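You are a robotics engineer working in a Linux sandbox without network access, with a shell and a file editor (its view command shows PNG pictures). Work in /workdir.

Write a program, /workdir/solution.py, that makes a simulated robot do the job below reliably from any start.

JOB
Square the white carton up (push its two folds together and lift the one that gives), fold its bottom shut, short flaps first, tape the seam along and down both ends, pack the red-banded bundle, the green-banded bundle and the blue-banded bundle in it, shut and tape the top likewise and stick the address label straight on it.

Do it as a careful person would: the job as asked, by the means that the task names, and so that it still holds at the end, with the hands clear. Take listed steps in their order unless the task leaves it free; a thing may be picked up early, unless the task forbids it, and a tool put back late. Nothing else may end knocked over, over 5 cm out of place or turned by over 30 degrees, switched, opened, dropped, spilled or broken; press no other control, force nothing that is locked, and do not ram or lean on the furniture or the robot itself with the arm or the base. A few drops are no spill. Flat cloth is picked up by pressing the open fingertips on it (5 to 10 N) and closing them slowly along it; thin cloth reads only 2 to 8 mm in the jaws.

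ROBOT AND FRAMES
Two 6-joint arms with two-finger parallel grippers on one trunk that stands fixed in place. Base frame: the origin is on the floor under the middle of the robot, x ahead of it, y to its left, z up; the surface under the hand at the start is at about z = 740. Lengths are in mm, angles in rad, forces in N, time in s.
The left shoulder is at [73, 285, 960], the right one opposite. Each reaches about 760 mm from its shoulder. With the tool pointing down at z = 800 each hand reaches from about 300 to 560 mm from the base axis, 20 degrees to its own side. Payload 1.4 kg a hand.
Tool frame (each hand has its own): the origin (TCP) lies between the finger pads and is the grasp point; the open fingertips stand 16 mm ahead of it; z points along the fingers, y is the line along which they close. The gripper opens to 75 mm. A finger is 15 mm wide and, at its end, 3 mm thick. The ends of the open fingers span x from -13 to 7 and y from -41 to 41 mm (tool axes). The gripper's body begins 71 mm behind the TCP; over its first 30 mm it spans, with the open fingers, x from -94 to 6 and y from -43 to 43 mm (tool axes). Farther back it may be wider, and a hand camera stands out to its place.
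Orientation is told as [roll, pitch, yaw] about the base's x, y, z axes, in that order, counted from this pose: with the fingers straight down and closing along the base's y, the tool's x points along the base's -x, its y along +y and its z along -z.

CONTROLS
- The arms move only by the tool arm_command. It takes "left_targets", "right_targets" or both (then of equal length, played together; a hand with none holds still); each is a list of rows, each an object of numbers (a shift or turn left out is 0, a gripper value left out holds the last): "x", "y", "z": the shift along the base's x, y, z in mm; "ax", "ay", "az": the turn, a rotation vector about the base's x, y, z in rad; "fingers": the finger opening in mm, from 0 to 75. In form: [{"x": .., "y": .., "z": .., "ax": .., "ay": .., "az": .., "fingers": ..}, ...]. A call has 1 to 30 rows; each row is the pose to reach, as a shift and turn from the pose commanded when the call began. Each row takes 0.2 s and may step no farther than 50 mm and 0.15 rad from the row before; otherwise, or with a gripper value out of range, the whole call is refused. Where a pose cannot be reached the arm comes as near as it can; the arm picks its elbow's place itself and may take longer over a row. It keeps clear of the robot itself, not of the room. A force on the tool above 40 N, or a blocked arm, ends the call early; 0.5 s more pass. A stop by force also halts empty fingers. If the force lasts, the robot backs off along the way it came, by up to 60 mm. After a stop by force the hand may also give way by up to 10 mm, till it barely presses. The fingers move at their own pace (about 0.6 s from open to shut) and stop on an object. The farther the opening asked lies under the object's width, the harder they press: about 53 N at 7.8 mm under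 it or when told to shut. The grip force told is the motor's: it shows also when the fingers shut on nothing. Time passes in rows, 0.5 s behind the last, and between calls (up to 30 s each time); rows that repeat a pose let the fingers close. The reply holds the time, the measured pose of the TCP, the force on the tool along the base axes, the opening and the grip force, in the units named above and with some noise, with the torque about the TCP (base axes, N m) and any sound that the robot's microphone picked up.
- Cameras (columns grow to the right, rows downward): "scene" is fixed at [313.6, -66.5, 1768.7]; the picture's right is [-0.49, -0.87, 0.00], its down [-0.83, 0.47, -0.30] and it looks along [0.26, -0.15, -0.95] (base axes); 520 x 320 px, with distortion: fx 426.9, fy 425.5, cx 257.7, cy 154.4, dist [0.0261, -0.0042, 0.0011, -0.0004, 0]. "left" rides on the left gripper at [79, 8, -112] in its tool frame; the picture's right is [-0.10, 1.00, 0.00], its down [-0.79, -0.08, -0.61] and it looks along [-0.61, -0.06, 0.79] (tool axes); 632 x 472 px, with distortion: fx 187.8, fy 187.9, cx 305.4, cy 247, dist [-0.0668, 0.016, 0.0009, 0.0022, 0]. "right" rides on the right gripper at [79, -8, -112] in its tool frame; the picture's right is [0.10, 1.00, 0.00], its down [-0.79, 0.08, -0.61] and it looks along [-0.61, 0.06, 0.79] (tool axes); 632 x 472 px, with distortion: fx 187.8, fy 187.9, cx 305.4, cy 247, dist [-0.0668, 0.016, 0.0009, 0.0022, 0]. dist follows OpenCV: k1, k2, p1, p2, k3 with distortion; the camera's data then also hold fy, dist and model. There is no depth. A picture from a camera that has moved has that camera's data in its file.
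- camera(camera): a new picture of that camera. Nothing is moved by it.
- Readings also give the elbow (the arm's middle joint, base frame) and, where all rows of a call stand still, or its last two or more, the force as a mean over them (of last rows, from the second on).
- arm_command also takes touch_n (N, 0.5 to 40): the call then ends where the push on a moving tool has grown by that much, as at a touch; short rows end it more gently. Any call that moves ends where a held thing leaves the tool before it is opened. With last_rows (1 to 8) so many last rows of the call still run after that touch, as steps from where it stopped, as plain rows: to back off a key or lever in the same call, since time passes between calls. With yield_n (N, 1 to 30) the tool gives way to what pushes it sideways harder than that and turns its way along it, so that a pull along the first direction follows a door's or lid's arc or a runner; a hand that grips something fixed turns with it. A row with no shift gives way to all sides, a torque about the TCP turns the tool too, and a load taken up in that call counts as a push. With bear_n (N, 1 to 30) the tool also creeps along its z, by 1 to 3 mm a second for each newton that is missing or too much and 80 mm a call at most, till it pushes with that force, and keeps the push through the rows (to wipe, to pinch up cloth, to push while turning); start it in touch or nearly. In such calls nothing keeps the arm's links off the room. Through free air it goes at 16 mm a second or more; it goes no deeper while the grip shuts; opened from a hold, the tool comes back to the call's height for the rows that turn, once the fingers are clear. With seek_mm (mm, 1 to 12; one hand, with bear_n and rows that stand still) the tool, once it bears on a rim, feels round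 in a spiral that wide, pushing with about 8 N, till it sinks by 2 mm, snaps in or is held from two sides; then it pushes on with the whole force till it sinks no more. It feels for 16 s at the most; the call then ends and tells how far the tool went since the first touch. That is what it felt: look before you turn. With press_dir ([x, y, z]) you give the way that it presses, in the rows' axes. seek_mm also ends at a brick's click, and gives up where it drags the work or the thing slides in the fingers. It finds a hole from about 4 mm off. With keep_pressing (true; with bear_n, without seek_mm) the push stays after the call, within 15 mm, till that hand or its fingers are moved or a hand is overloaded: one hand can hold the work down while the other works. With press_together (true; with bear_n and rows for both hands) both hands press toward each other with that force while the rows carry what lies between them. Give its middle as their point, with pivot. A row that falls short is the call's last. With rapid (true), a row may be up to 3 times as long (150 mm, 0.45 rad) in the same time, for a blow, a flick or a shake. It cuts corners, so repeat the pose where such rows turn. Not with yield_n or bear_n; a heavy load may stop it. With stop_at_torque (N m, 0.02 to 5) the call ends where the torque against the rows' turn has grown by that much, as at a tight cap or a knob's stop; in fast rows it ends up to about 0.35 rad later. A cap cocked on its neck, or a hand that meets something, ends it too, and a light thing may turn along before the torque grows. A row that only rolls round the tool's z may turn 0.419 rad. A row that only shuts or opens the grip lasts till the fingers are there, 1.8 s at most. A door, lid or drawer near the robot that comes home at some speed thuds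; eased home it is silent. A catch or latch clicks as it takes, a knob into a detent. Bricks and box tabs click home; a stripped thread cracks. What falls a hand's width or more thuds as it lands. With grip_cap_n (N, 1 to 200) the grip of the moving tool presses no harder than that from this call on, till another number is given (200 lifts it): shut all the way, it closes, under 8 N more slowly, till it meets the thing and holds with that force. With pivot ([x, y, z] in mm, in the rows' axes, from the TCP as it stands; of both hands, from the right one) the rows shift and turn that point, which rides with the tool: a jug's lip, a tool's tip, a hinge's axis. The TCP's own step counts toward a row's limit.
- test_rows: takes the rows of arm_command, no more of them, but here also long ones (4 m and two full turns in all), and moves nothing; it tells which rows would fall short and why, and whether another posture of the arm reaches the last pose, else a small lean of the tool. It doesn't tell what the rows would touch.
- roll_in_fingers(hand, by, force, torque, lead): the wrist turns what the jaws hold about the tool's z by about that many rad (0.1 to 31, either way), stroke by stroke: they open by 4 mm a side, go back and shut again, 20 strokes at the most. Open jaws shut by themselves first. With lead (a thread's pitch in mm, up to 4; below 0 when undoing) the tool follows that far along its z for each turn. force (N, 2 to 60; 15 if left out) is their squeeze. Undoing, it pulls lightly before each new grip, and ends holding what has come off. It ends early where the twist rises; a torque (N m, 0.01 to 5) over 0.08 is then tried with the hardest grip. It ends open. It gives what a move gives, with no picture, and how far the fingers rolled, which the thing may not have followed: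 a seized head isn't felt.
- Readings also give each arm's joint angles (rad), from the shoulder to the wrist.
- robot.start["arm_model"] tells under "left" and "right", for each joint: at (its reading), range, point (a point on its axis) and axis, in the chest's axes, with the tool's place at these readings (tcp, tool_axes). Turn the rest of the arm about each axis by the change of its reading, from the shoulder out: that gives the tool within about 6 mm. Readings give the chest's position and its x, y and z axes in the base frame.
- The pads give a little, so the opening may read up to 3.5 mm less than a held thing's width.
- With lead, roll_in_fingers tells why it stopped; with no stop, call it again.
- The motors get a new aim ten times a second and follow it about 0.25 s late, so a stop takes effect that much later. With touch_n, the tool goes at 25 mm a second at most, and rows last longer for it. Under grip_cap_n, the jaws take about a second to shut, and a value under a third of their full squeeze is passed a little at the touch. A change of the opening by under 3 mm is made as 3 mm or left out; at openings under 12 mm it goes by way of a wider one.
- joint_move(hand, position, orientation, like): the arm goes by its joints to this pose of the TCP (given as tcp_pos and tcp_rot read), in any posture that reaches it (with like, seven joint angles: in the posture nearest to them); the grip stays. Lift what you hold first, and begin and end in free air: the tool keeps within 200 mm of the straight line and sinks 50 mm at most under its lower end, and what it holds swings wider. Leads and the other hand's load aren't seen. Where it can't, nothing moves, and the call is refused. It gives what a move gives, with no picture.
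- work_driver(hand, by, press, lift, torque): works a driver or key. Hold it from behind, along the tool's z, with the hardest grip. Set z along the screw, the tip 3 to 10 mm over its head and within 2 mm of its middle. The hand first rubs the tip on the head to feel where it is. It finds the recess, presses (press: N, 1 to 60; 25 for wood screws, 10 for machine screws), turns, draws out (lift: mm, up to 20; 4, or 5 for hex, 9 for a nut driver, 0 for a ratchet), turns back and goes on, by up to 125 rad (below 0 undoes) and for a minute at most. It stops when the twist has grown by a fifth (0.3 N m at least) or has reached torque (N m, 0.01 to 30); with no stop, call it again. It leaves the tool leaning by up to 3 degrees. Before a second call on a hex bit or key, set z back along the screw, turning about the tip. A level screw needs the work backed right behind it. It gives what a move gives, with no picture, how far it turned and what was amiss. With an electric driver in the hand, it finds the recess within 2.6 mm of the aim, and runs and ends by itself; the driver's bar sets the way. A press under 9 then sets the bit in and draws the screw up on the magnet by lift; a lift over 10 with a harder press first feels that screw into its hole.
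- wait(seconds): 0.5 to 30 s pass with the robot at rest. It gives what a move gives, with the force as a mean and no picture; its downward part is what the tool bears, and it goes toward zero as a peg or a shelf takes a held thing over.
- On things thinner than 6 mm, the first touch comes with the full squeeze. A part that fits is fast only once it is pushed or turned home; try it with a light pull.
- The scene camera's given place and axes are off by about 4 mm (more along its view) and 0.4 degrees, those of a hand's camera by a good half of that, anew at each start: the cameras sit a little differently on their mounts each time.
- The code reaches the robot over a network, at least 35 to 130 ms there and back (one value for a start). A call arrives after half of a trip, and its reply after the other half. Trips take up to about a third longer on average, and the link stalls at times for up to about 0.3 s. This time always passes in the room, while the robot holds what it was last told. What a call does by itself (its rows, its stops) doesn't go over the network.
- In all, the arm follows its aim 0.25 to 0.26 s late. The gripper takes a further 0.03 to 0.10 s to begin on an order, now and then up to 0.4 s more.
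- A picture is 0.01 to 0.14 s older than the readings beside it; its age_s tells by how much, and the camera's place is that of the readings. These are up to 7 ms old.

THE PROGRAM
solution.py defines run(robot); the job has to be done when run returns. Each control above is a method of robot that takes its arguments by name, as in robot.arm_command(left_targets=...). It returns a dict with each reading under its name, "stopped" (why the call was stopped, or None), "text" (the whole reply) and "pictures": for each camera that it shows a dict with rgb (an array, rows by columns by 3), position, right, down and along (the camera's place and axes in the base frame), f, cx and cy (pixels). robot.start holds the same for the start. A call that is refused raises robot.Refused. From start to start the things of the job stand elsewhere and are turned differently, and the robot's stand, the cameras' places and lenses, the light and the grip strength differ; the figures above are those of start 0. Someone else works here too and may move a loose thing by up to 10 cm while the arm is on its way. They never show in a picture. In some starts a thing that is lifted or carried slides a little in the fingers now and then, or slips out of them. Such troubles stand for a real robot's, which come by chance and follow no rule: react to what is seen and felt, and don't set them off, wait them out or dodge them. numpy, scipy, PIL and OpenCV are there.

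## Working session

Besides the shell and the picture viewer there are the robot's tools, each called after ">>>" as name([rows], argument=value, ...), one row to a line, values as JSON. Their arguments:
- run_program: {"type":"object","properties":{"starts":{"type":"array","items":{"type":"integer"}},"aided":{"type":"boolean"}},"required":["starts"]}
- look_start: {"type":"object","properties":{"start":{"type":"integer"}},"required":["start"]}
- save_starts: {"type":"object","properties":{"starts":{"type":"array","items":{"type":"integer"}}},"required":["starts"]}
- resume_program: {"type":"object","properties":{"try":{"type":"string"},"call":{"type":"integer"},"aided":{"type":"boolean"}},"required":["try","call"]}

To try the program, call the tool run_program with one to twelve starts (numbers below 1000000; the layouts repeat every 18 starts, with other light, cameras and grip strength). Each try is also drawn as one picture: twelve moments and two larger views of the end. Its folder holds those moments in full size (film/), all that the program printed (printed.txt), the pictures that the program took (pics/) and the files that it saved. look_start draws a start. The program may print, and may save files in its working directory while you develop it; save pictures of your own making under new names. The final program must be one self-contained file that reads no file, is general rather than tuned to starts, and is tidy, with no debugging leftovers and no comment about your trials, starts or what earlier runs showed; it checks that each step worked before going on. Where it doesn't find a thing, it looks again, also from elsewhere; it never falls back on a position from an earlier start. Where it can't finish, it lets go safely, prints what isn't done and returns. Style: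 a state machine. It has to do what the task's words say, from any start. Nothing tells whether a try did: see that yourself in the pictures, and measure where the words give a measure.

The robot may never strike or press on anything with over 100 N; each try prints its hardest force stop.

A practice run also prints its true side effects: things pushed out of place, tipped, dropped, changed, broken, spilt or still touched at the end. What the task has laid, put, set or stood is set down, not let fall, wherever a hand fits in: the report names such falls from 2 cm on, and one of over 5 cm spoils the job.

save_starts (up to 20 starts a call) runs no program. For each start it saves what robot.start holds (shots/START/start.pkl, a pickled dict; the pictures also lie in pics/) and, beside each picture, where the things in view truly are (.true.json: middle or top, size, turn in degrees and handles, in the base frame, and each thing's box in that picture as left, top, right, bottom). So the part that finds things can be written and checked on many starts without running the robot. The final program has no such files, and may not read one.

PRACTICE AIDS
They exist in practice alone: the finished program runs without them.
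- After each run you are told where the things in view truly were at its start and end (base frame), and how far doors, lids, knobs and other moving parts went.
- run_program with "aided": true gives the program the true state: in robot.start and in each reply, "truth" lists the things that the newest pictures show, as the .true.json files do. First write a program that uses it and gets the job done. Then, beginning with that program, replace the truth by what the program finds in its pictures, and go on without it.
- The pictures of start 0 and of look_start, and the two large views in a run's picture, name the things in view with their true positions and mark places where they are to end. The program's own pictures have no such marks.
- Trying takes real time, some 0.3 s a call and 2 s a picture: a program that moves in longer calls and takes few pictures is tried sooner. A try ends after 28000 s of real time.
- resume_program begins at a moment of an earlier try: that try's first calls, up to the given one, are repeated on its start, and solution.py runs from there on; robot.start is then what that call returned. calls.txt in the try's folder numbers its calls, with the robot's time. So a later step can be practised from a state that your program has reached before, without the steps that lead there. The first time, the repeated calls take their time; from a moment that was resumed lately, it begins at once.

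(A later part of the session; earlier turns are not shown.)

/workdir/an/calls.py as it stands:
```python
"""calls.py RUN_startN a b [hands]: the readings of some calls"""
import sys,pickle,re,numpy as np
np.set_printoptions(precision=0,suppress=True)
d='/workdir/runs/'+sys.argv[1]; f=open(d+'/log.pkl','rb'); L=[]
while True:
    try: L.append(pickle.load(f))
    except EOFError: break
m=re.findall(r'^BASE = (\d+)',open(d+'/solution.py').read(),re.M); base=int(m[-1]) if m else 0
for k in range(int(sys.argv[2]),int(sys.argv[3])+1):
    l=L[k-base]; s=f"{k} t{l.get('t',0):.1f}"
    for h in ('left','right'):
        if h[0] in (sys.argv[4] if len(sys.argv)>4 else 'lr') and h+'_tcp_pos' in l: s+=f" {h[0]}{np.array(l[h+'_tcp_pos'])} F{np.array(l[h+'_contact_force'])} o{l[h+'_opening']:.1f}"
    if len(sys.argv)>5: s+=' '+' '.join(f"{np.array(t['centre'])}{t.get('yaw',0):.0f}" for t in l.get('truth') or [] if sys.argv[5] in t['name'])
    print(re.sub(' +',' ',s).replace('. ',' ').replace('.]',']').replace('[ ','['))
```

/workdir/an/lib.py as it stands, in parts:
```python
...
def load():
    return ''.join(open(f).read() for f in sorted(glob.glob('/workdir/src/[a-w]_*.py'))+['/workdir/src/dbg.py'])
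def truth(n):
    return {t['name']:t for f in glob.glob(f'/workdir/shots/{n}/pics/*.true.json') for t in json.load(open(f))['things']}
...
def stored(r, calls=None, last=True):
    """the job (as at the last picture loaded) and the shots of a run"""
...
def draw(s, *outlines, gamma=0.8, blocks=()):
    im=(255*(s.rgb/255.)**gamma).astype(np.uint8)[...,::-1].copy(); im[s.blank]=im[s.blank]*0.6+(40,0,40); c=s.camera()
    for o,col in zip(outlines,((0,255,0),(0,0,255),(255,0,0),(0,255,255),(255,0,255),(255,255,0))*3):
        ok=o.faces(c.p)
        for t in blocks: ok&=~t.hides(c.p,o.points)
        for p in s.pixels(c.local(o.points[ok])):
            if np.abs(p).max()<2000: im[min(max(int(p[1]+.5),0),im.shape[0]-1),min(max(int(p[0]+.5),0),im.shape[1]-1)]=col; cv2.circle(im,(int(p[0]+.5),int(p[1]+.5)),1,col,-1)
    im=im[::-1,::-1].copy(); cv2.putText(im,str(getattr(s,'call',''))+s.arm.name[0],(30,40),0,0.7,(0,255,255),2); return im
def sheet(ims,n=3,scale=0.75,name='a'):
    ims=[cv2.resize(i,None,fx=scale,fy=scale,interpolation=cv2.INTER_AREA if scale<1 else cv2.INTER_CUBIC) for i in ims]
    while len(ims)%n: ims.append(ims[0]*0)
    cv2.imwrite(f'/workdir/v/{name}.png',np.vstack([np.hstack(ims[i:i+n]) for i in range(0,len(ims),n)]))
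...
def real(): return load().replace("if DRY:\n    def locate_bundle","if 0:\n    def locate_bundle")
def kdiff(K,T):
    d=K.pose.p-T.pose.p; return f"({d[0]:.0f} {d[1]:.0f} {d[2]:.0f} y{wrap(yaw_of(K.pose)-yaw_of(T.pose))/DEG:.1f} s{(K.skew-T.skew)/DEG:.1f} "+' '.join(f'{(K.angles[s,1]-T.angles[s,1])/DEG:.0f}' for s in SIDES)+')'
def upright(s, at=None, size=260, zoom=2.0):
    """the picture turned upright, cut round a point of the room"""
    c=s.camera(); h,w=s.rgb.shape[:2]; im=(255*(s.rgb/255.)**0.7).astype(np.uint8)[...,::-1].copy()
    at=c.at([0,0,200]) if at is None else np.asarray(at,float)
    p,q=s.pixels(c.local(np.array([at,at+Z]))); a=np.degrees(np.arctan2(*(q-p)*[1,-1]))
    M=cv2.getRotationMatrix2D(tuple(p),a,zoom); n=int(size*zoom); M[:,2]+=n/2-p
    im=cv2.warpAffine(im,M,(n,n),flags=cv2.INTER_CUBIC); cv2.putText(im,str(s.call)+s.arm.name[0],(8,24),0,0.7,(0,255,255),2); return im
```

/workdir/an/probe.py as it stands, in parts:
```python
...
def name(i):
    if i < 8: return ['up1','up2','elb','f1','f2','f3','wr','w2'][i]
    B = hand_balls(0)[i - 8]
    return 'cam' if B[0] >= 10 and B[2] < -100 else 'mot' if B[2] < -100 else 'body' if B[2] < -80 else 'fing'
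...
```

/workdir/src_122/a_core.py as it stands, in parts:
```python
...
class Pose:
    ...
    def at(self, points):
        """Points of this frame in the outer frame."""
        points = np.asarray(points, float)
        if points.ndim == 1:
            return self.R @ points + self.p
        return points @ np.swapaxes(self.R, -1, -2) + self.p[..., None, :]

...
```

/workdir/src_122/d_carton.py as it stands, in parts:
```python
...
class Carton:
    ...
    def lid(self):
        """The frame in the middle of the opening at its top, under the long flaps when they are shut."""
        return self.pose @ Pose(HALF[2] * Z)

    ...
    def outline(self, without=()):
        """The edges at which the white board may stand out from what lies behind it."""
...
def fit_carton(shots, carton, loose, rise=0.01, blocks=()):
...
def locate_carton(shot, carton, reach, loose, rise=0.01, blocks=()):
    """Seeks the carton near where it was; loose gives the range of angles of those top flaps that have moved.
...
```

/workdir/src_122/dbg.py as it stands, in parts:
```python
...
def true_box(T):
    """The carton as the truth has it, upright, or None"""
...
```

```bash
cd /workdir; ls runs/122_start192/pics | tail -32 | tr '\n' ' '; sed -n 780,825p runs/122_start192/calls.txt | cut -c1-200; cat an/lib.py; cat an/u2.py
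```

```text
881_right.json 881_right.png 886_right.json 886_right.png 888_right.json 888_right.png 891_right.json 891_right.png 896_right.json 896_right.png 898_right.json 898_right.png 902_right.json 902_right.png 907_right.json 907_right.png 909_right.json 909_right.png 912_right.json 912_right.png 917_right.json 917_right.png 919_right.json 919_right.png 922_right.json 922_right.png 927_right.json 927_right.png 929_right.json 929_right.png 932_right.json 932_right.png 780 1498.3 s camera
781 1499.6 s arm_command
782 1499.7 s camera
783 1501.0 s arm_command
784 1501.7 s arm_command
785 1501.8 s camera
786 1503.1 s arm_command
787 1503.2 s camera
788 1504.3 s arm_command
789 1505.1 s arm_command
790 1505.2 s camera
791 1508.1 s arm_command
792 1508.2 s camera
793 1509.6 s arm_command
794 1510.4 s arm_command
795 1511.2 s arm_command
796 1514.1 s arm_command
797 1514.1 s camera
798 1515.3 s arm_command
799 1516.0 s arm_command
800 1516.8 s arm_command
801 1523.4 s arm_command
802 1524.2 s arm_command
803 1524.3 s camera
804 1526.6 s arm_command
805 1527.4 s arm_command
806 1528.2 s arm_command
807 1528.2 s camera
808 1531.7 s arm_command
809 1538.5 s arm_command
810 1539.5 s arm_command
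811 1542.7 s arm_command
812 1543.8 s arm_command
813 1546.0 s arm_command
814 1548.4 s arm_command
815 1553.6 s arm_command
816 1555.7 s arm_command
817 1555.8 s camera
818 1560.3 s arm_command
819 1560.4 s camera
820 1567.7 s arm_command
821 1569.5 s arm_command
822 1569.5 s camera
823 1570.6 s arm_command
824 1571.4 s arm_command
825 1576.6 s arm_command
import glob,pickle,json,os,sys
os.environ['DRY']='1'
def load():
    return ''.join(open(f).read() for f in sorted(glob.glob('/workdir/src/[a-w]_*.py'))+['/workdir/src/dbg.py'])
def truth(n):
    return {t['name']:t for f in glob.glob(f'/workdir/shots/{n}/pics/*.true.json') for t in json.load(open(f))['things']}
class Rb:
    def __init__(s,n=1): s.start=pickle.load(open(f'/workdir/shots/{n}/start.pkl','rb'))
def records(f):
    out=[]; f=open(f,'rb')
    while True:
        try: out.append(pickle.load(f))
        except EOFError: return out
def rundir(r): return sorted(glob.glob(f'/workdir/runs/{r}'+('' if '_' in r else '*')))[-1]
def stored(r, calls=None, last=True):
    """the job (as at the last picture loaded) and the shots of a run"""
    d=rundir(r); job=Job(Rb(1)); shots=[]
    recs=records(d+'/shots.pkl'); files=sorted((f for f in glob.glob(d+'/pics/*.png') if 'scene' not in f), key=lambda f:int(os.path.basename(f).split('_')[0]))[-len(recs):]
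    for (call,name,pic,fz,T),f in zip(recs,files):
        if calls is not None and call not in calls: continue
        TRUTH.clear(); thaw(job,fz); pic['rgb']=cv2.imread(f)[...,::-1].copy()
        s=Shot(job,getattr(job,name),pic); s.call=call; s.truth=T; shots.append(s)
    return job,shots
def draw(s, *outlines, gamma=0.8, blocks=()):
    im=(255*(s.rgb/255.)**gamma).astype(np.uint8)[...,::-1].copy(); im[s.blank]=im[s.blank]*0.6+(40,0,40); c=s.camera()
    for o,col in zip(outlines,((0,255,0),(0,0,255),(255,0,0),(0,255,255),(255,0,255),(255,255,0))*3):
        ok=o.faces(c.p)
        for t in blocks: ok&=~t.hides(c.p,o.points)
        for p in s.pixels(c.local(o.points[ok])):
            if np.abs(p).max()<2000: im[min(max(int(p[1]+.5),0),im.shape[0]-1),min(max(int(p[0]+.5),0),im.shape[1]-1)]=col; cv2.circle(im,(int(p[0]+.5),int(p[1]+.5)),1,col,-1)
    im=im[::-1,::-1].copy(); cv2.putText(im,str(getattr(s,'call',''))+s.arm.name[0],(30,40),0,0.7,(0,255,255),2); return im
def sheet(ims,n=3,scale=0.75,name='a'):
    ims=[cv2.resize(i,None,fx=scale,fy=scale,interpolation=cv2.INTER_AREA if scale<1 else cv2.INTER_CUBIC) for i in ims]
    while len(ims)%n: ims.append(ims[0]*0)
    cv2.imwrite(f'/workdir/v/{name}.png',np.vstack([np.hstack(ims[i:i+n]) for i in range(0,len(ims),n)]))
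os.makedirs('/tmp/dry',exist_ok=True); os.chdir('/tmp/dry')
def real(): return load().replace("if DRY:\n    def locate_bundle","if 0:\n    def locate_bundle")
def kdiff(K,T):
    d=K.pose.p-T.pose.p; return f"({d[0]:.0f} {d[1]:.0f} {d[2]:.0f} y{wrap(yaw_of(K.pose)-yaw_of(T.pose))/DEG:.1f} s{(K.skew-T.skew)/DEG:.1f} "+' '.join(f'{(K.angles[s,1]-T.angles[s,1])/DEG:.0f}' for s in SIDES)+')'
def upright(s, at=None, size=260, zoom=2.0):
    """the picture turned upright, cut round a point of the room"""
    c=s.camera(); h,w=s.rgb.shape[:2]; im=(255*(s.rgb/255.)**0.7).astype(np.uint8)[...,::-1].copy()
    at=c.at([0,0,200]) if at is None else np.asarray(at,float)
    p,q=s.pixels(c.local(np.array([at,at+Z]))); a=np.degrees(np.arctan2(*(q-p)*[1,-1]))
    M=cv2.getRotationMatrix2D(tuple(p),a,zoom); n=int(size*zoom); M[:,2]+=n/2-p
    im=cv2.warpAffine(im,M,(n,n),flags=cv2.INTER_CUBIC); cv2.putText(im,str(s.call)+s.arm.name[0],(8,24),0,0.7,(0,255,255),2); return im
exec(open('/workdir/an/lib.py').read()); exec(load())
ims=[]
for a in sys.argv[1:]:
    r,c=a.split(':'); job,(s,)=stored(r,[int(c)]); K=job.carton
    ims.append(upright(s,K.lid.at([50,0,-20]),size=320,zoom=1.4))
sheet(ims,3,1.0)
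```

```bash
cd /workdir; cat src/f_job.py; grep -n "def locate_held" -A42 src/c_see.py
```

```text
# ---------------------------------------------------------------- the robot at its job

class Job(Body):
    """The robot, with what it knows of the things of its job."""

    def __init__(self, robot):
        super().__init__(robot)
        self.table = self.flat = self.carton = self.gun = self.gun_home = None
        self.label = self.label_hold = self.label_place = self.taken = None
        self.bundles, self.packed, self.visits = {}, [], Counter()
        self.seams, self.lid_stuck, self.carton_views = 0, False, ()

    def note_bundle(self, colour, pose):
        self.bundles[colour], self.things['bundle ' + colour] = pose, bundle_block(pose)

    def note_gun(self, pose):
        self.gun = pose
        self.things |= gun_blocks(pose)

    def note_label(self, pose):
        self.label = pose
        self.things |= {'label sheet': block(pose, (-38, -57, -2), (38, 57, 2)),
                        'feeder head': block(pose, (-28, -25, -40), (28, 85, 0)),
                        'feeder foot': block(pose, (-60, -25, -75), (60, 85, -40))}

    def note_flat(self, pose):
        self.forget('carton')
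        self.flat, self.carton, self.things['carton'] = pose, None, block(pose, (-185, -127, 0), (185, 127, 12))

    def note_carton(self, carton):
        self.carton = carton
        self.things |= carton.blocks()

    def forget(self, name):
        self.things = {other: thing for other, thing in self.things.items() if not other.startswith(name)}

    def take(self, arm, name, grip, balls, weight):
        """Notes that a thing is no longer where it lay, but in a hand."""
        self.forget(name)
        self.taken = name
        arm.hold(grip, balls, weight)

    def table_room(self, points, ignore, overhang=10):
        """How far sets of points keep from the things on the table and, less strictly, from its edges."""
        least = np.minimum((self.table.local(points)[..., :2] + [0, overhang]).min(-1), SHELF.distance(points))
        for name, thing in self.things.items():
            if not name.startswith(ignore):
                least = np.minimum(least, thing.distance(points))
        return least.min(-1)

    def rest(self, arm):
        """Draws an arm back over its own base."""
        pose = arm.tool([0.25 if arm is self.left else -0.55, -0.25, 1.45, 1.35, math.pi / 2, 0])
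        if max(np.multiply(arm.aim.pose.gap(pose), (1, 100))) > 25:
            self.travel(arm, pose)

    def make_way(self, arm, postures):
        """Draws an arm back, clear of some postures that the other is about to take."""
        q = grid(np.arange(-0.9, 0.31, 0.15), (-0.25, -0.5), (1.45, 1.75), [1.35], [math.pi / 2], [0])
        room = np.minimum(self.clearance(arm, q, other_q=postures), 45)
        self.travel(arm, arm.tool(q[(room - 5 * norm(q - arm.q)).argmax()]))

    def shot(self, arm):
        picture = self.note(self.robot.camera(camera=arm.name))['pictures'][arm.name]
        arm.mount = mount_of(arm, picture)
        return Shot(self, arm, picture)

    def see_hold(self, arm, outline, hold, balls, reach):
        """Sees how a thing lies in the hand; None if it does not show."""
        arm.hold(hold, weight=arm.weight[0])
        seen = locate_held(self.shot(arm), outline, hold, 0.3, reach=reach)
        arm.hold(seen or hold, balls, arm.weight[0])
        self.trace('hold', seen and (seen.p, turn_of(seen.R @ hold.R.T) / DEG))
        return seen

    def in_view(self, arm, poses, points):
        """The part of some points that a hand's camera would see, for an array of tool poses."""
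        cameras = poses @ arm.mount
        eyes = cameras.p[:, None]
        rays, length = unit(points - eyes), norm(points - eyes)
        local = rays @ cameras.R
        seen = (np.abs(local[..., :2]) < [1.45, 1.15] * local[..., 2:]).all(-1)
        for one in self.arms:
            centres, radii = one.balls(one.reach(poses)[0] if one is arm else one.q)
            apart = norm(centres - eyes)[:, None]
            behind = rays @ np.swapaxes(centres - eyes, -1, -2) > np.sqrt(np.abs(apart ** 2 - (radii + 6) ** 2))
            seen &= ~(behind & (apart > radii + 26) & (apart < length[..., None] + radii)).any(-1)
        for thing in (SHELF, *self.things.values()):
            seen &= ~thing.hides(eyes, points)
        return seen.mean(-1)

    def viewpoints(self, arm, points, distances, slant, side=Z, count=15000):
        """Free tool poses that look at some points from a range of distances and from one side, up to a cosine.

        Gives them with their fitness and the part of the points in view.
        """
        turns = Rotation.from_quat(self.random.normal(size=(count, 4))).as_matrix()
        sights = (turns @ unit([-0.15, 0, 1] + self.random.normal(0, (0.1, 0.25, 0), (count, 3)))[..., None])[..., 0]
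        eyes = points.mean(0) - self.random.uniform(*distances, (count, 1)) * sights
        poses = Pose(eyes - turns @ arm.mount.p, turns)
        poses = poses[(-sights @ side > slant) & (arm.reach(poses)[1] > 0.1)]
        fitness = self.rate(arm, poses)
        if (fitness > 0.6).any():
            return poses[fitness > 0.6], fitness[fitness > 0.6], self.in_view(arm, poses[fitness > 0.6], points)
        if slant < 0.5:
            raise Failed(f'the {arm.name} arm finds no place to look from')
        return self.viewpoints(arm, points, (distances[0], distances[1] + 25), slant - 0.1, side)

    def look_from(self, arm, points, distances=(200, 330), slant=0.6, afresh=False, side=Z):
        """Takes a picture of some points from a good place, near to where the arm is or (afresh) unlike it."""
        poses, fitness, part = self.viewpoints(arm, points, distances, slant, side, round(1200 / min(1 - slant, 0.2)))
        effort = np.abs(arm.reach(poses)[0] - arm.q).max(-1)
        self.travel(arm, poses[(part + 0.3 * fitness - (-0.1 if afresh else 0.12) * effort).argmax()])
        return self.shot(arm)

    def nearer_arm(self, point):
        return self.left if point[1] > 0 else self.right
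239:def locate_held(shot, outline, hold, doubt, arm=None, reach=(24, 15)):
240-    """The tool's pose in the frame of a thing that may have slid, and tipped by some degrees, in the fingers."""
241-    tool, own = (arm or shot.arm).true_pose(), outline.at(hold.inverse())
242-    changes, found = grid(span(reach[0], 3), [0], span(reach[1], 3), span(4 * int(doubt), 4)), []
243-    slips = Pose(changes[:, :3], about(Y, changes[:, 3] * DEG))
244-    scores = support([shot], own, tool @ slips, 2.5) * (1 - norm(changes) / 150)
245-    for slip in [slips[k] for k in np.argsort(-scores)[:3]] + [Pose()]:
246-        x, _, part = fit([shot], lambda x: own.at(tool @ slip.nudged(x)), (4, 0.7, 2 * doubt, 0.2, doubt, 0.4),
247-                         radii=(8, 5, 3, 2))
248-        found.append((part - norm(slip.nudged(x).p) / 200, hold @ slip.nudged(x).inverse()))
249-    part, seen = max(found, key=lambda one: one[0])
250-    return seen if part > 0.4 else None
251-
252-
253-def sighting(shot, outline):
254-    """Lays an outline on a picture whose camera may be some degrees off; gives the edges found, or None."""
255-    camera = shot.camera()
256-    change = grid([0], [0], [0], span(7.2, 1.2), span(7.2, 1.2), span(5, 2.5))
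257-    turned = Pose(camera.p, camera.R @ turn(change[:, 3:] * DEG))
258-    change = change[support([shot], outline[::2], camera @ turned.inverse(), 5).argmax()]
259-    for radius in (8, 5, 3, 2):
260-        index, found, normal, shown = shot.edges(outline, camera.nudged(change), radius)
261-        if len(index) < max(40, 0.45 * shown):
262-            return None
263-
264-        def misfit(x):
265-            return ((shot.pixels(camera.nudged(x).local(outline.points[index])) - found) * normal).sum(-1)
266-
267-        change = solve(misfit, change, [15] * 3 + [4] * 3, max(0.4, radius / 6), 4)[0]
268-    return (shot, index, found, normal) if np.median(np.abs(misfit(change))) < 0.5 else None
269-
270-
271-def calibrate(sightings, outline, pose):
272-    """Finds the errors of the arms, and the pose of a thing on the table, from its outline in many pictures."""
273-    arms = list({shot.arm: None for shot, *_ in sightings})
274-
275-    def misfit(x):
276-        points, parts = slid(pose, x[:3]).at(outline.points), []
277-        for shot, index, found, normal in sightings:
278-            camera = shot.camera(x[3:].reshape(-1, 15)[arms.index(shot.arm)])
279-            parts.append(((shot.pixels(camera.local(points[index[::2]])) - found[::2]) * normal[::2]).sum(-1))
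280-        return np.concatenate(parts)
281-
```

```bash
cd /workdir; cat > an/w1.py <<'EOF'
exec(open('/workdir/an/lib.py').read()); exec(load())
ims=[]
for a in sys.argv[1:]:
    r,c=a.split(':'); job,(s,)=stored(r,[int(c)]); K=job.carton
    t=s.truth.get('address label'); print(c, t and (t['centre'], t['yaw'], t.get('tilt')), np.round(K.lid.p))
    ims.append(upright(s,K.lid.at([0,0,30]),size=300,zoom=1.4))
sheet(ims,3,1.0)
EOF
python3 an/w1.py 122_start192:780 122_start192:787 122_start192:790 122_start192:797 122_start192:807 122_start192:829; python3 an/calls.py 122_start192 806 816 | cut -c1-200
```

```text
780 ([329.0, -263.0, 890.0], -32.0, 45) [ 340. -298.  844.]
787 ([326.0, -274.0, 891.0], -46.0, 45) [ 337. -303.  844.]
790 ([327.0, -281.0, 891.0], -48.0, 45) [ 336. -312.  844.]
797 ([333.0, -273.0, 891.0], -48.0, 44) [ 336. -312.  844.]
807 ([310.0, -274.0, 896.0], -27.0, 45) [ 329. -297.  844.]
829 ([344.0, -314.0, 833.0], 61.0, 93) [ 329. -297.  844.]
806 t1528.2 l[404 -210 981] F[0 1 0] o54.2 r[291 -324 940] F[1 -2 1] o0.3
807 t0.0
808 t1531.7 l[404 -210 981] F[-1 1 -1] o54.2 r[283 -338 880] F[-1 1 0] o0.3
809 t1538.5 l[322 -253 909] F[-1 2 -1] o0.0 r[283 -338 880] F[0 0 -0] o0.3
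810 t1539.5 l[316 -259 906] F[1 -4 -0] o0.0 r[283 -338 880] F[0 0 0] o0.3
811 t1542.7 l[298 -224 816] F[-0 0 0] o0.0 r[283 -338 880] F[0 0 0] o0.3
812 t1543.8 l[298 -224 816] F[-0 1 -0] o0.0 r[283 -338 880] F[-1 -0 0] o12.1
813 t1546.0 l[298 -224 816] F[-0 0 1] o0.0 r[272 -382 884] F[-1 3 0] o12.1
814 t1548.4 l[316 -258 917] F[-1 2 -1] o0.0 r[272 -382 884] F[-0 1 -1] o12.1
815 t1553.6 l[319 238 1141] F[2 -2 4] o0.0 r[272 -382 884] F[-1 1 1] o12.1
816 t1555.7 l[319 239 1141] F[1 -1 1] o0.0 r[357 -311 906] F[2 -1 -0] o12.1
```

View /workdir/v/a.png

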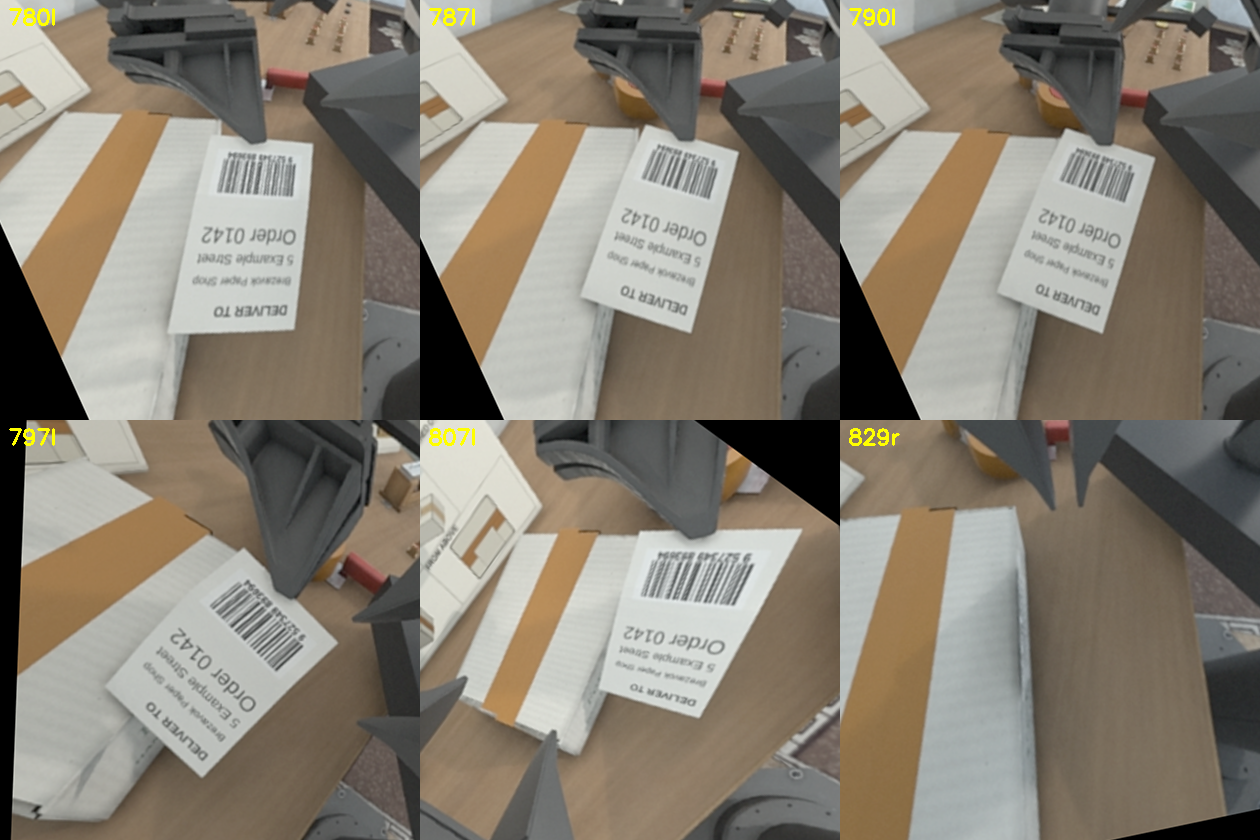

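```bash
cd /workdir; cat src/d_carton.py; grep -n "def sight_carton" -B2 -A75 src/j_stand.py src/g_survey.py src/i_open.py | cut -d- -f3- | cut -c1-150 | head -120; grep -n "sight_carton\|find_carton" runs/122_start192/printed.txt | tail -22
```

```text
# ---------------------------------------------------------------- the carton

HALF = np.array([110.0, 75.0, 50.5])    # inner half sizes; x along the seam, z toward the top flaps
BOARD, FLAP = 3.0, 77.0
SIDES = {'left': -X, 'right': X, 'front': -Y, 'back': Y}
SHORT, LONG = ('left', 'right'), ('front', 'back')
TOP, BOTTOM = 1, -1
ON_FLAPS, ON_BOTTOM = TABLE + HALF[2] + FLAP, TABLE + HALF[2] + BOARD    # the height of its middle as it stands


def half_width(side):
    return HALF[1] if side in SHORT else HALF[0]


def cut_edges(width):
    """The three cut edges of both faces of a flap, and the far side of the brown strip on its free edge."""
    rows = []
    for z, face in ((BOARD, Z), (0, -Z)):
        rows += edge((-width, FLAP, z), (width, FLAP, z), Y, face, spacing=7)
        rows += edge((-width, FLAP, z), (width, FLAP, z), -face, Y, face, spacing=10)
        for s in (1, -1):
            rows += edge((s * width, 0, z), (s * width, FLAP, z), s * X, face, spacing=7)
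    return Outline(whiteness, rows)


CUT_EDGES = {side: cut_edges(half_width(side) - 2.4) for side in SIDES}
CREASES = {(side, s): Outline(whiteness, edge((-half_width(side), s, BOARD), (half_width(side), s, BOARD), s * Y,
                                              spacing=7)) for side in SIDES for s in (1, -1)}
CORNERS = {(side, s): Outline(whiteness, edge((s * (half_width(side) + 1), -48, BOARD),
                                              (s * (half_width(side) + 1), 48, BOARD), s * X, spacing=7))
           for side in SIDES for s in (1, -1)}


class Carton:
    """The opened carton: its pose, how far it is out of square, and how far each flap is folded in."""

    def __init__(self, pose, skew=0.0, angles=None):
        self.pose, self.skew = pose, skew
        self.angles = {(side, end): 0.0 for side in SIDES for end in (TOP, BOTTOM)} | (angles or {})

    @property
    def taped(self):
        return self.angles['front', BOTTOM] > 1

    @property
    def closing(self):
        """Whether a long flap at the top has been folded over the short ones."""
        return max(self.angles[side, TOP] for side in LONG) > 30 * DEG

    @property
    def lid(self):
        """The frame in the middle of the opening at its top, under the long flaps when they are shut."""
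        return self.pose @ Pose(HALF[2] * Z)

    def at(self, pose):
        return Carton(pose, self.skew, self.angles)

    def folded(self, angles):
        return Carton(self.pose, self.skew, self.angles | angles)

    def righted(self):
        """The standing carton with its sides and ends renamed, so that its top is up and its left is to the left."""
        carton = self
        for axis, wrong in ((X, self.pose.R[2, 2] < 0), (Z, self.pose.R[1, 0] > 0)):
            if wrong:
                R = about(axis, math.pi)
                names = {side: max(SIDES, key=lambda other: SIDES[other] @ R @ SIDES[side]) for side in SIDES}
                angles = {(names[side], end * round(R[2, 2])): angle for (side, end), angle in carton.angles.items()}
                carton = Carton(carton.pose @ Pose(R=R), carton.skew * R[2, 2], angles)
        return carton

    def wall(self, side, end=TOP):
        """The frame in the middle of a wall's inner face: y toward one end, z outward."""
        n, leaning = SIDES[side], about(Z, self.skew) @ SIDES[side]
        middle, out = (n * HALF[0], leaning) if side in SHORT else (leaning * HALF[1], n)
        return self.pose @ Pose(middle, axes(out, y=end * Z))

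    def flap(self, side, end, angle=None):
        """The frame in the middle of a flap's crease: y toward its free edge, z out of its outer face."""
        angle = self.angles[side, end] if angle is None else angle
        return self.wall(side, end) @ Pose([0, 46.5 if side in SHORT else 50.5, 0], about(X, -angle))

    def blocks(self):
        parts = {}
        for side in SIDES:
            width = half_width(side)
            parts[f'carton {side} wall'] = block(self.wall(side), (-width, -50.5, 0), (width, 50.5, BOARD))
            for end in (TOP, BOTTOM):
                parts[f'carton {side} flap {end}'] = block(self.flap(side, end), (3 - width, 0, 0),
                                                           (width - 3, FLAP, BOARD))
        return parts

    def balls(self):
        spots = [part.pose.at(grid(span(part.half[0] - 4, 40), span(part.half[1] - 4, 40), [0]))
                 for part in self.blocks().values()]
        return np.insert(np.vstack(spots), 3, 5, 1)

    def outline(self, without=()):
        """The edges at which the white board may stand out from what lies behind it."""
        walls, parts = {side: self.wall(side) for side in SIDES}, []
        for side, wall in walls.items():
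            for s in (1, -1):
                neighbour = max(walls.values(), key=lambda other: s * other.R[:, 2] @ wall.R[:, 0])
                parts.append(CORNERS[side, s].at(wall).beside(neighbour.R[:, 2]))
            for end in (end for end in (TOP, BOTTOM) if (side, end) not in without):
                flap, cut = self.flap(side, end), CUT_EDGES[side]
                shut = sum(self.angles[other, end] > 85 * DEG for other in LONG)
                if shut and (side in SHORT or end == BOTTOM):
                    cut = cut[(cut.points[:, 2] > 0) & (cut.out[:, 1] > 0) & (shut == 1)]
                elif shut == 2:
                    cut = cut[cut.points[:, 1] < FLAP - 1]
                parts += [cut.at(flap), CREASES[side, -1].at(flap).beside(wall.R[:, 2]),
                          CREASES[side, 1].at(self.flap(side, end, 0)).beside(flap.R[:, 2])]
        return Outline(whiteness, np.vstack([part.rows for part in parts]))


def flap_angle(shot, carton, side, angles):
    """The one of some angles at which the edges of a top flap show best; the nearer to its last, the better."""
    walls, edges = [part for name, part in carton.blocks().items() if f'{side} flap {TOP}' not in name], CUT_EDGES[side]
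    flaps = carton.flap(side, TOP, angles)
    inner, outer = (shot.colour_at(whiteness, flaps.at(edges.points + gap * edges.out), walls) for gap in (-2.5, 2.5))
    shown = edges.faces(flaps.inverse().at(shot.camera().p))
    scores = np.nansum(np.clip(inner - outer, -0.4, 0.7) * shown, -1)
    return angles[(scores - 3 * np.abs(angles - carton.angles[side, TOP])).argmax()]


def fit_carton(shots, carton, loose, rise=0.01, blocks=()):
    def model(x):
        angles = {(side, TOP): carton.angles[side, TOP] + change * DEG for side, change in zip(SIDES, x[5:])}
        return Carton(slid(carton.pose, x[:3]) + x[3] * Z, carton.skew + x[4] * DEG, carton.angles | angles)

    spread = [8, 8, 3, rise, 0.01 if carton.taped else 1.5]
    spread += [4 if side in loose else 0.7 if carton.angles[side, TOP] < 85 * DEG else 0.01 for side in SIDES]
    x, doubt, part = fit(shots, lambda x: model(x).outline(), spread, (*carton.blocks().values(), *blocks), (5, 3, 2, 2))
    return model(x), part * (doubt[:3].max() < 1.5 + rise / 3)


def locate_carton(shot, carton, reach, loose, rise=0.01, blocks=()):
    """Seeks the carton near where it was; loose gives the range of angles of those top flaps that have moved.

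    Gives the carton and how much of it was found, 0 if too little.
    """
    found, loose = [], {side: ends for side, ends in loose.items() if carton.angles[side, TOP] < 85 * DEG}
    for skew in carton.skew + span(0 if max(carton.angles.values()) > 0.5 or reach < 35 else 12, 4) * DEG:
        firm = Carton(Pose(), skew, carton.angles).outline([(side, TOP) for side in loose])
        points, eye = carton.pose.at(firm.points), shot.camera().p
        firm = firm[~np.any([part.hides(eye, points) for part in (*carton.blocks().values(), *blocks)], 0)]
        if len(firm.points) < 10:
            return carton, 0.0
        pose = search([shot], firm, carton.pose, reach, reach / 4, min(reach / 3, 10), 12 / reach ** 2)
        guess = Carton(pose, skew, carton.angles)
        found.append(fit_carton([shot], guess, loose, rise, blocks))
        for side, ends in loose.items():
            guess = guess.folded({(side, TOP): flap_angle(shot, guess, side, np.arange(*ends, 1.5) * DEG)})
            if abs(guess.angles[side, TOP] - carton.angles[side, TOP]) > 3 * DEG:
                found.append(fit_carton([shot], guess, loose, rise, blocks))
    return max(found, key=lambda one: one[1])


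src/j_stand.py:10:def sight_carton(job, shot, reach, loose=(), rise=0.01, guesses=({},)):
    """The carton as it shows in a picture, or None. Guesses hold angles of its flaps, the likeliest first."""
    others = [thing for name, thing in job.things.items() if not name.startswith(('carton', 'wall'))]
    fits = [locate_carton(shot, job.carton.folded(angles), reach, dict(loose), rise, others) for angles in guesses]
    found, part = max(fits, key=lambda one: one[1] + 0.08 * (one is fits[0]))
    if part < 0.38:
        return None
    job.note_carton(found.at(found.pose + (job.carton.pose.p - found.pose.p) * Z))
    return found


def find_carton(job, loose=(), guesses=({},), along=None):
    """Looks for the carton from one place above it after another, till two pictures agree.

    Along is an axis of the carton; looking along it shows best how the boards beside it lean.
    """
    seen, reach = {}, 45
    for number in range(6):
        corners, pose = carton_corners(job.carton), job.carton.pose
        corners = corners[corners[:, 2] > corners[:, 2].max() - 85]
        if along is None or number > 3:
            shot = job.look_from(job.right, corners, (210, 340), 0.65, number > 0)
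        else:
            way = pose.R @ along * np.sign(pose.local(job.right.base) @ along)
            shot = job.look_from(job.right, corners, (250, 360), 0.93, number > 0, unit(Z + 0.85 * way))
        found = sight_carton(job, shot, reach, loose, guesses=guesses)
        for earlier, other in seen.items() if found else ():
            if norm(carton_corners(found) - carton_corners(other)).max() < 14:
                job.carton_views = earlier, shot
                both = (fit_carton(job.carton_views, one, loose) for one in (found, other))
                job.note_carton(max(both, key=lambda one: one[1])[0])
                return job.carton
        seen, reach = (seen | {shot: found}, 45) if found else (seen, 130)
    raise Failed('the carton is not to be seen')


def glance(job, arm):
    """The carton as an arm sees it from where it stands, so that the arm's errors there drop out."""
    return sight_carton(job, job.shot(arm), 30, rise=4) or job.carton


def hover(job, arm, pose, fingers, eye=None):
    """Brings a hand to a pose that is given by a function of the carton, and gives the carton as seen then."""
    job.travel(arm, pose(job.carton), fingers)
    carton = glance(job, eye or arm)
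    job.move(arm, pose(carton))
    job.settle(arm, 1.5)
    return carton


def hand_room(carton, poses, opening, ignore=()):
    """How far the hand keeps from the carton at each of the tool poses."""
    balls = hand_balls(opening)
    centres = poses.at(balls[:, :3])
    return np.min([(part.distance(centres) - balls[:, 3]).min(-1) for name, part in carton.blocks().items()
                   if not name.startswith(ignore)], 0)


def flap_pinches(side):
    """Tool poses, in a flap's frame, that take it by the free edge."""
    turns = np.concatenate([about(Z, span(72, 8) * DEG) @ axes(-Y, y=s * Z) for s in (1, -1)])
    return join(*(placed([x, FLAP - 10, BOARD / 2], turns, [-3, 0, 4]) for x in span(half_width(side) - 21, 18)))


def pinches(carton, end):
    """Tool poses, in the carton's frame, that take one of the flaps at one of its ends."""
    return join(*(carton.at(Pose()).flap(side, end) @ flap_pinches(side) for side in SIDES))


def drawn_off(grips):
    """Pinches of a flap, in the carton's frame, drawn back clear of its edge."""
    return grips + 45 * unit(np.sign(grips.p[..., 2:]) * Z - grips.R[..., 2])


def plan_carry(job, carton, end, goals, worth):
    """The score, the arm, the pinch at one end and the goal that serve best to carry the carton."""
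383:   sight_carton 790l None
390:   sight_carton 797l None
392:   sight_carton 803l (-92 48 2 y-0.4 s-1 0 0 -0 0)
394:   sight_carton 807l (-92 48 1 y-0.4 s-1 0 0 -0 0)
399:   sight_carton 817r None
400:   sight_carton 819r None
401:   sight_carton 822r None
405:   sight_carton 827r None
406:   sight_carton 829r (-93 50 5 y-0.5 s-1 0 0 -0 0)
409:   sight_carton 832r None
413:   sight_carton 837r (-95 48 2 y-0.2 s-1 0 0 -0 0)
416:   sight_carton 839r None
417:   sight_carton 842r (-94 44 1 y-0.5 s-1 0 0 -0 0)
423:   sight_carton 847r (-99 44 5 y-0.3 s-1 0 0 -0 0)
426:   sight_carton 849r (-94 44 3 y-0.5 s-1 0 0 -0 0)
429:   sight_carton 852r None
433:   sight_carton 857r (-97 48 3 y-0.1 s-1 0 0 -0 0)
436:   sight_carton 859r (-93 48 2 y-0.2 s-1 0 0 -0 0)
439:   sight_carton 862r (-94 48 1 y-0.5 s-1 0 0 -0 0)
445:   sight_carton 867r None
446:   sight_carton 869r None
447:   sight_carton 872r None
```

```bash
cd /workdir; sed -n 362,382p runs/122_start192/printed.txt | cut -c1-170; cat > an/w2.py <<'EOF'
exec(open('/workdir/an/lib.py').read()); exec(real())
ims=[]
for a in sys.argv[1:]:
    r,c=a.split(':'); job,(s,)=stored(r,[int(c)]); K=job.carton; T=true_box(s.truth)
    others = [thing for name, thing in job.things.items() if not name.startswith(('carton', 'wall'))]
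    print(c,'prior',kdiff(K,T))
    for reach in (45,130):
        F,p=locate_carton(s,K,reach,{},0.01,others); print('  ',reach,kdiff(F,T),round(p,2))
    G,p=fit_carton([s],K.at(T.pose),{},0.01,others); print('   true',kdiff(G,T),round(p,2))
    ims.append(draw(s,G.outline(),F.outline(),blocks=()))
sheet(ims,2,1.0)
EOF
python3 an/w2.py 122_start192:763 122_start192:765 122_start192:767 122_start192:780; grep -n "def carry_between" -B32 -A32 src/k_shut.py src/j_stand.py src/m_flip.py -h | cut -d- -f2- | cut -c1-150
```

```text
   [756] 3 8.0 | [ 431. -348.  792.] yaw -121  th 92 L90 R90 F90 B90 | l-4,-9,-13 r-4,5,1
   [757] 3 0 | [ 430. -351.  792.] yaw -122  th 92 L90 R90 F90 B90 | l-3,-6,-14 r-1,4,0
   [758] 3 0 | [ 430. -351.  792.] yaw -122  th 92 L90 R90 F90 B90 | l2,1,-1 r-3,2,1
[758] -> reach_label t=1442 real=2231
   locate 761 1.00 (-11 -10 -0.7) z-0
   sight_carton 763r (-90 54 2 y-0.7 s-1 0 0 -0 0)
   sight_carton 765r None
   sight_carton 767r (-90 54 2 y-0.4 s-1 0 0 -0 0)
   find_carton (-90 54 2 y-0.6 s-1 0 0 -0 0)
[767] -> take_label t=0 real=2250
   [767] 0.6377830761409776 right [  7.2  -60.01   0.  ] [0. 0. 1.] 5 | [ 430. -351.  792.] yaw -122  th 92 L90 R90 F90 B90 | l-1,2,-1 r-1,0,-0
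   locate 770 1.00 (-10 -6 -0.7) z-5
[776] -> stick_label t=1485 real=2265
   sight_carton 780l (-77 54 3 y-12.5 s-1 0 0 -0 0)
   [780] aim True (array([  1.12, -10.13,  -2.44]), array([-0.31,  0.08,  0.28])) | [ 421. -345.  792.] yaw -117  th 92 L90 R90 F90 B90 | l-1,1,5 r0,1,-0
   sight_carton 782l (-80 50 3 y-16.5 s-1 0 0 -0 0)
   [782] aim True (array([ 0.57,  0.13, -0.8 ]), array([-0.23,  0.12,  0.03])) | [ 421. -345.  792.] yaw -117  th 92 L90 R90 F90 B90 | l-1,1,5 r0,-0,-1
   sight_carton 785l (-84 41 -0 y-20.0 s-1 0 0 -0 0)
   [785] aim True (array([ 0.29,  0.29, -0.05]), array([-0.12, -0.01, -0.07])) | [ 421. -345.  792.] yaw -117  th 92 L90 R90 F90 B90 | l-1,0,5 r1,-0,0
   sight_carton 787l (-85 33 -0 y-21.8 s-1 0 0 -0 0)
   [787] aim True (array([-0.32,  1.06, -0.15]), array([-0.08, -0.12, -0.  ])) | [ 421. -345.  792.] yaw -117  th 92 L90 R90 F90 B90 | l-1,0,5 r-0,-1,0
763 prior (-94 52 2 y-3.3 s-1 0 0 -0 0)
   45 (-90 54 2 y-0.7 s-1 0 0 -0 0) 0.38
   130 (-90 54 2 y-0.7 s-1 0 0 -0 0) 0.38
   true (-9 -6 0 y-0.3 s-1 0 0 -0 0) 0.79
765 prior (-90 54 2 y-0.7 s-1 0 0 -0 0)
   45 (-92 52 2 y-0.6 s-1 0 0 -0 0) 0.36
   130 (-10 -5 2 y-0.4 s-1 0 0 -0 0) 0.81
   true (-9 -5 -0 y-0.7 s-1 0 0 -0 0) 0.77
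767 prior (-90 54 2 y-0.7 s-1 0 0 -0 0)
   45 (-90 54 2 y-0.4 s-1 0 0 -0 0) 0.39
   130 (-90 54 2 y-0.4 s-1 0 0 -0 0) 0.39
   true (-9 -5 0 y-0.0 s-1 0 0 -0 0) 0.69
780 prior (-81 47 1 y-5.8 s-1 0 0 -0 0)
   45 (-78 53 1 y-12.6 s-1 0 0 -0 0) 0.41
   130 (-112 11 1 y-0.8 s-1 0 0 -0 0) 0.25
   true (-7 -5 0 y-0.5 s-1 0 0 -0 0) 0.6


def plan_roll(job, carton, goal, angle):
    """The score of a roll, the carton's path, and the poses of both tools along it.

    The spread left fingertips bear on the left wall and turn it; the right ones serve as a pivot.
    """
    path, own, ease = rolling_path(carton, goal, angle), carton.at(Pose()), dict(ignore=('arm', 'carton'))
    height, leans, options = own.balls()[:, 2].mean() / 2, span(30, 7.5) * DEG, []
    for roll in np.arange(0, 360, 15) * DEG:
        turns = about(Z, roll) @ READ_UPRIGHT @ about(Y, leans)
        grips = own.wall('left') @ placed([0, height, BOARD] + 9 * np.abs(np.sin(leans))[:, None] * Z, turns, TIP - 3 * X)
        scores = job.rate(job.left, path[:, None] @ grips, opening=SPREAD, **ease) - np.abs(leans) / 3
        if scores.max(1).min() > 0:
            chosen, score = job.sequence(scores, grips.R, 2.0)
            options.append((score, path @ grips[chosen]))
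    if not options:
        return -9, path, None
    score, left = max(options, key=lambda option: option[0])
    along = path.R[len(path.p) // 2, :, 0]
    turns = TURNS[TURNS[:, :, 2] @ along < -0.75]
    right = placed((path @ own.wall('right')).at([0, height, BOARD + 2])[:, None], turns, TIP)
    scores = np.minimum(job.rate(job.right, right, opening=0, **ease),
                        hand_room(own, Pose(10 * X) @ path.inverse()[:, None] @ right, 0) / 8).min(0)
    apart_from = right[[0, -1]] + 22 * path.R[[0, -1], None, :, 0]
    scores = np.minimum(scores, job.rate(job.right, apart_from, opening=0, **ease).min(0) + 0.25)
    best = (scores - 2 * np.maximum(0.87 + turns[:, :, 2] @ along, 0)).argmax()
    room = min((thing.distance(path.at(own.balls()[:, :3])).min() for name, thing in job.things.items()
                if not name.startswith('carton')))
    return min(score, scores[best], room / 25), path, {job.left: left, job.right: right[:, best]}


48:def carry_between(job, path, tools, fingers=(SPREAD, SPREAD)):
    """Squeezes the carton between both hands, takes it along a path, and lets go."""
    inward = {arm: arm.side * path.R[:, :, 0] for arm in tools}
    for arm in (job.right, job.left):
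        job.travel(arm, tools[arm][0] + -22 * inward[arm][0], fingers[job.arms.index(arm)])
        job.settle(arm, 2)

    def hold(stages, force, gap=0, down=0):
        job.follow({arm: [Step(tools[arm][k] + -gap * inward[arm][k], force * inward[arm][k] - down * Z)
                          for k in stages] for arm in tools}, 70 if len(stages) > 1 else 40)
        job.trace(stages[-1], force)
        return norm(job.left.true_pose().at(TIP) - job.right.true_pose().at(TIP))

    hold([0], 0, 2)
    hold([0], 3)
    for arm in tools:
        tools[arm] += np.clip(lag(arm) @ inward[arm][0], -10, 10) * inward[arm]
    width, last = hold([0], SQUEEZE), len(path.p) - 1
    for stage in range(1, last, 2):
        job.note_carton(job.carton.at(path[stage]))
        if hold([stage, min(stage + 1, last - 1)], SQUEEZE) < width - 25:
            hold([min(stage + 1, last - 1)], 0, 22)
            raise Failed('the carton has slipped from between the hands')
    hold([last], SQUEEZE, down=1)
    hold([last], 0)
    hold([last], 0, 24)
    job.note_carton(job.carton.at(path[last]))


def roll_carton(job, goal, angles):
    """Takes the carton between both hands, rolls it over about its length and sets it down near a goal."""
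    plans = []
    for change in grid((0, -20, -40, -60, -85), (0, 25), [0]):
```

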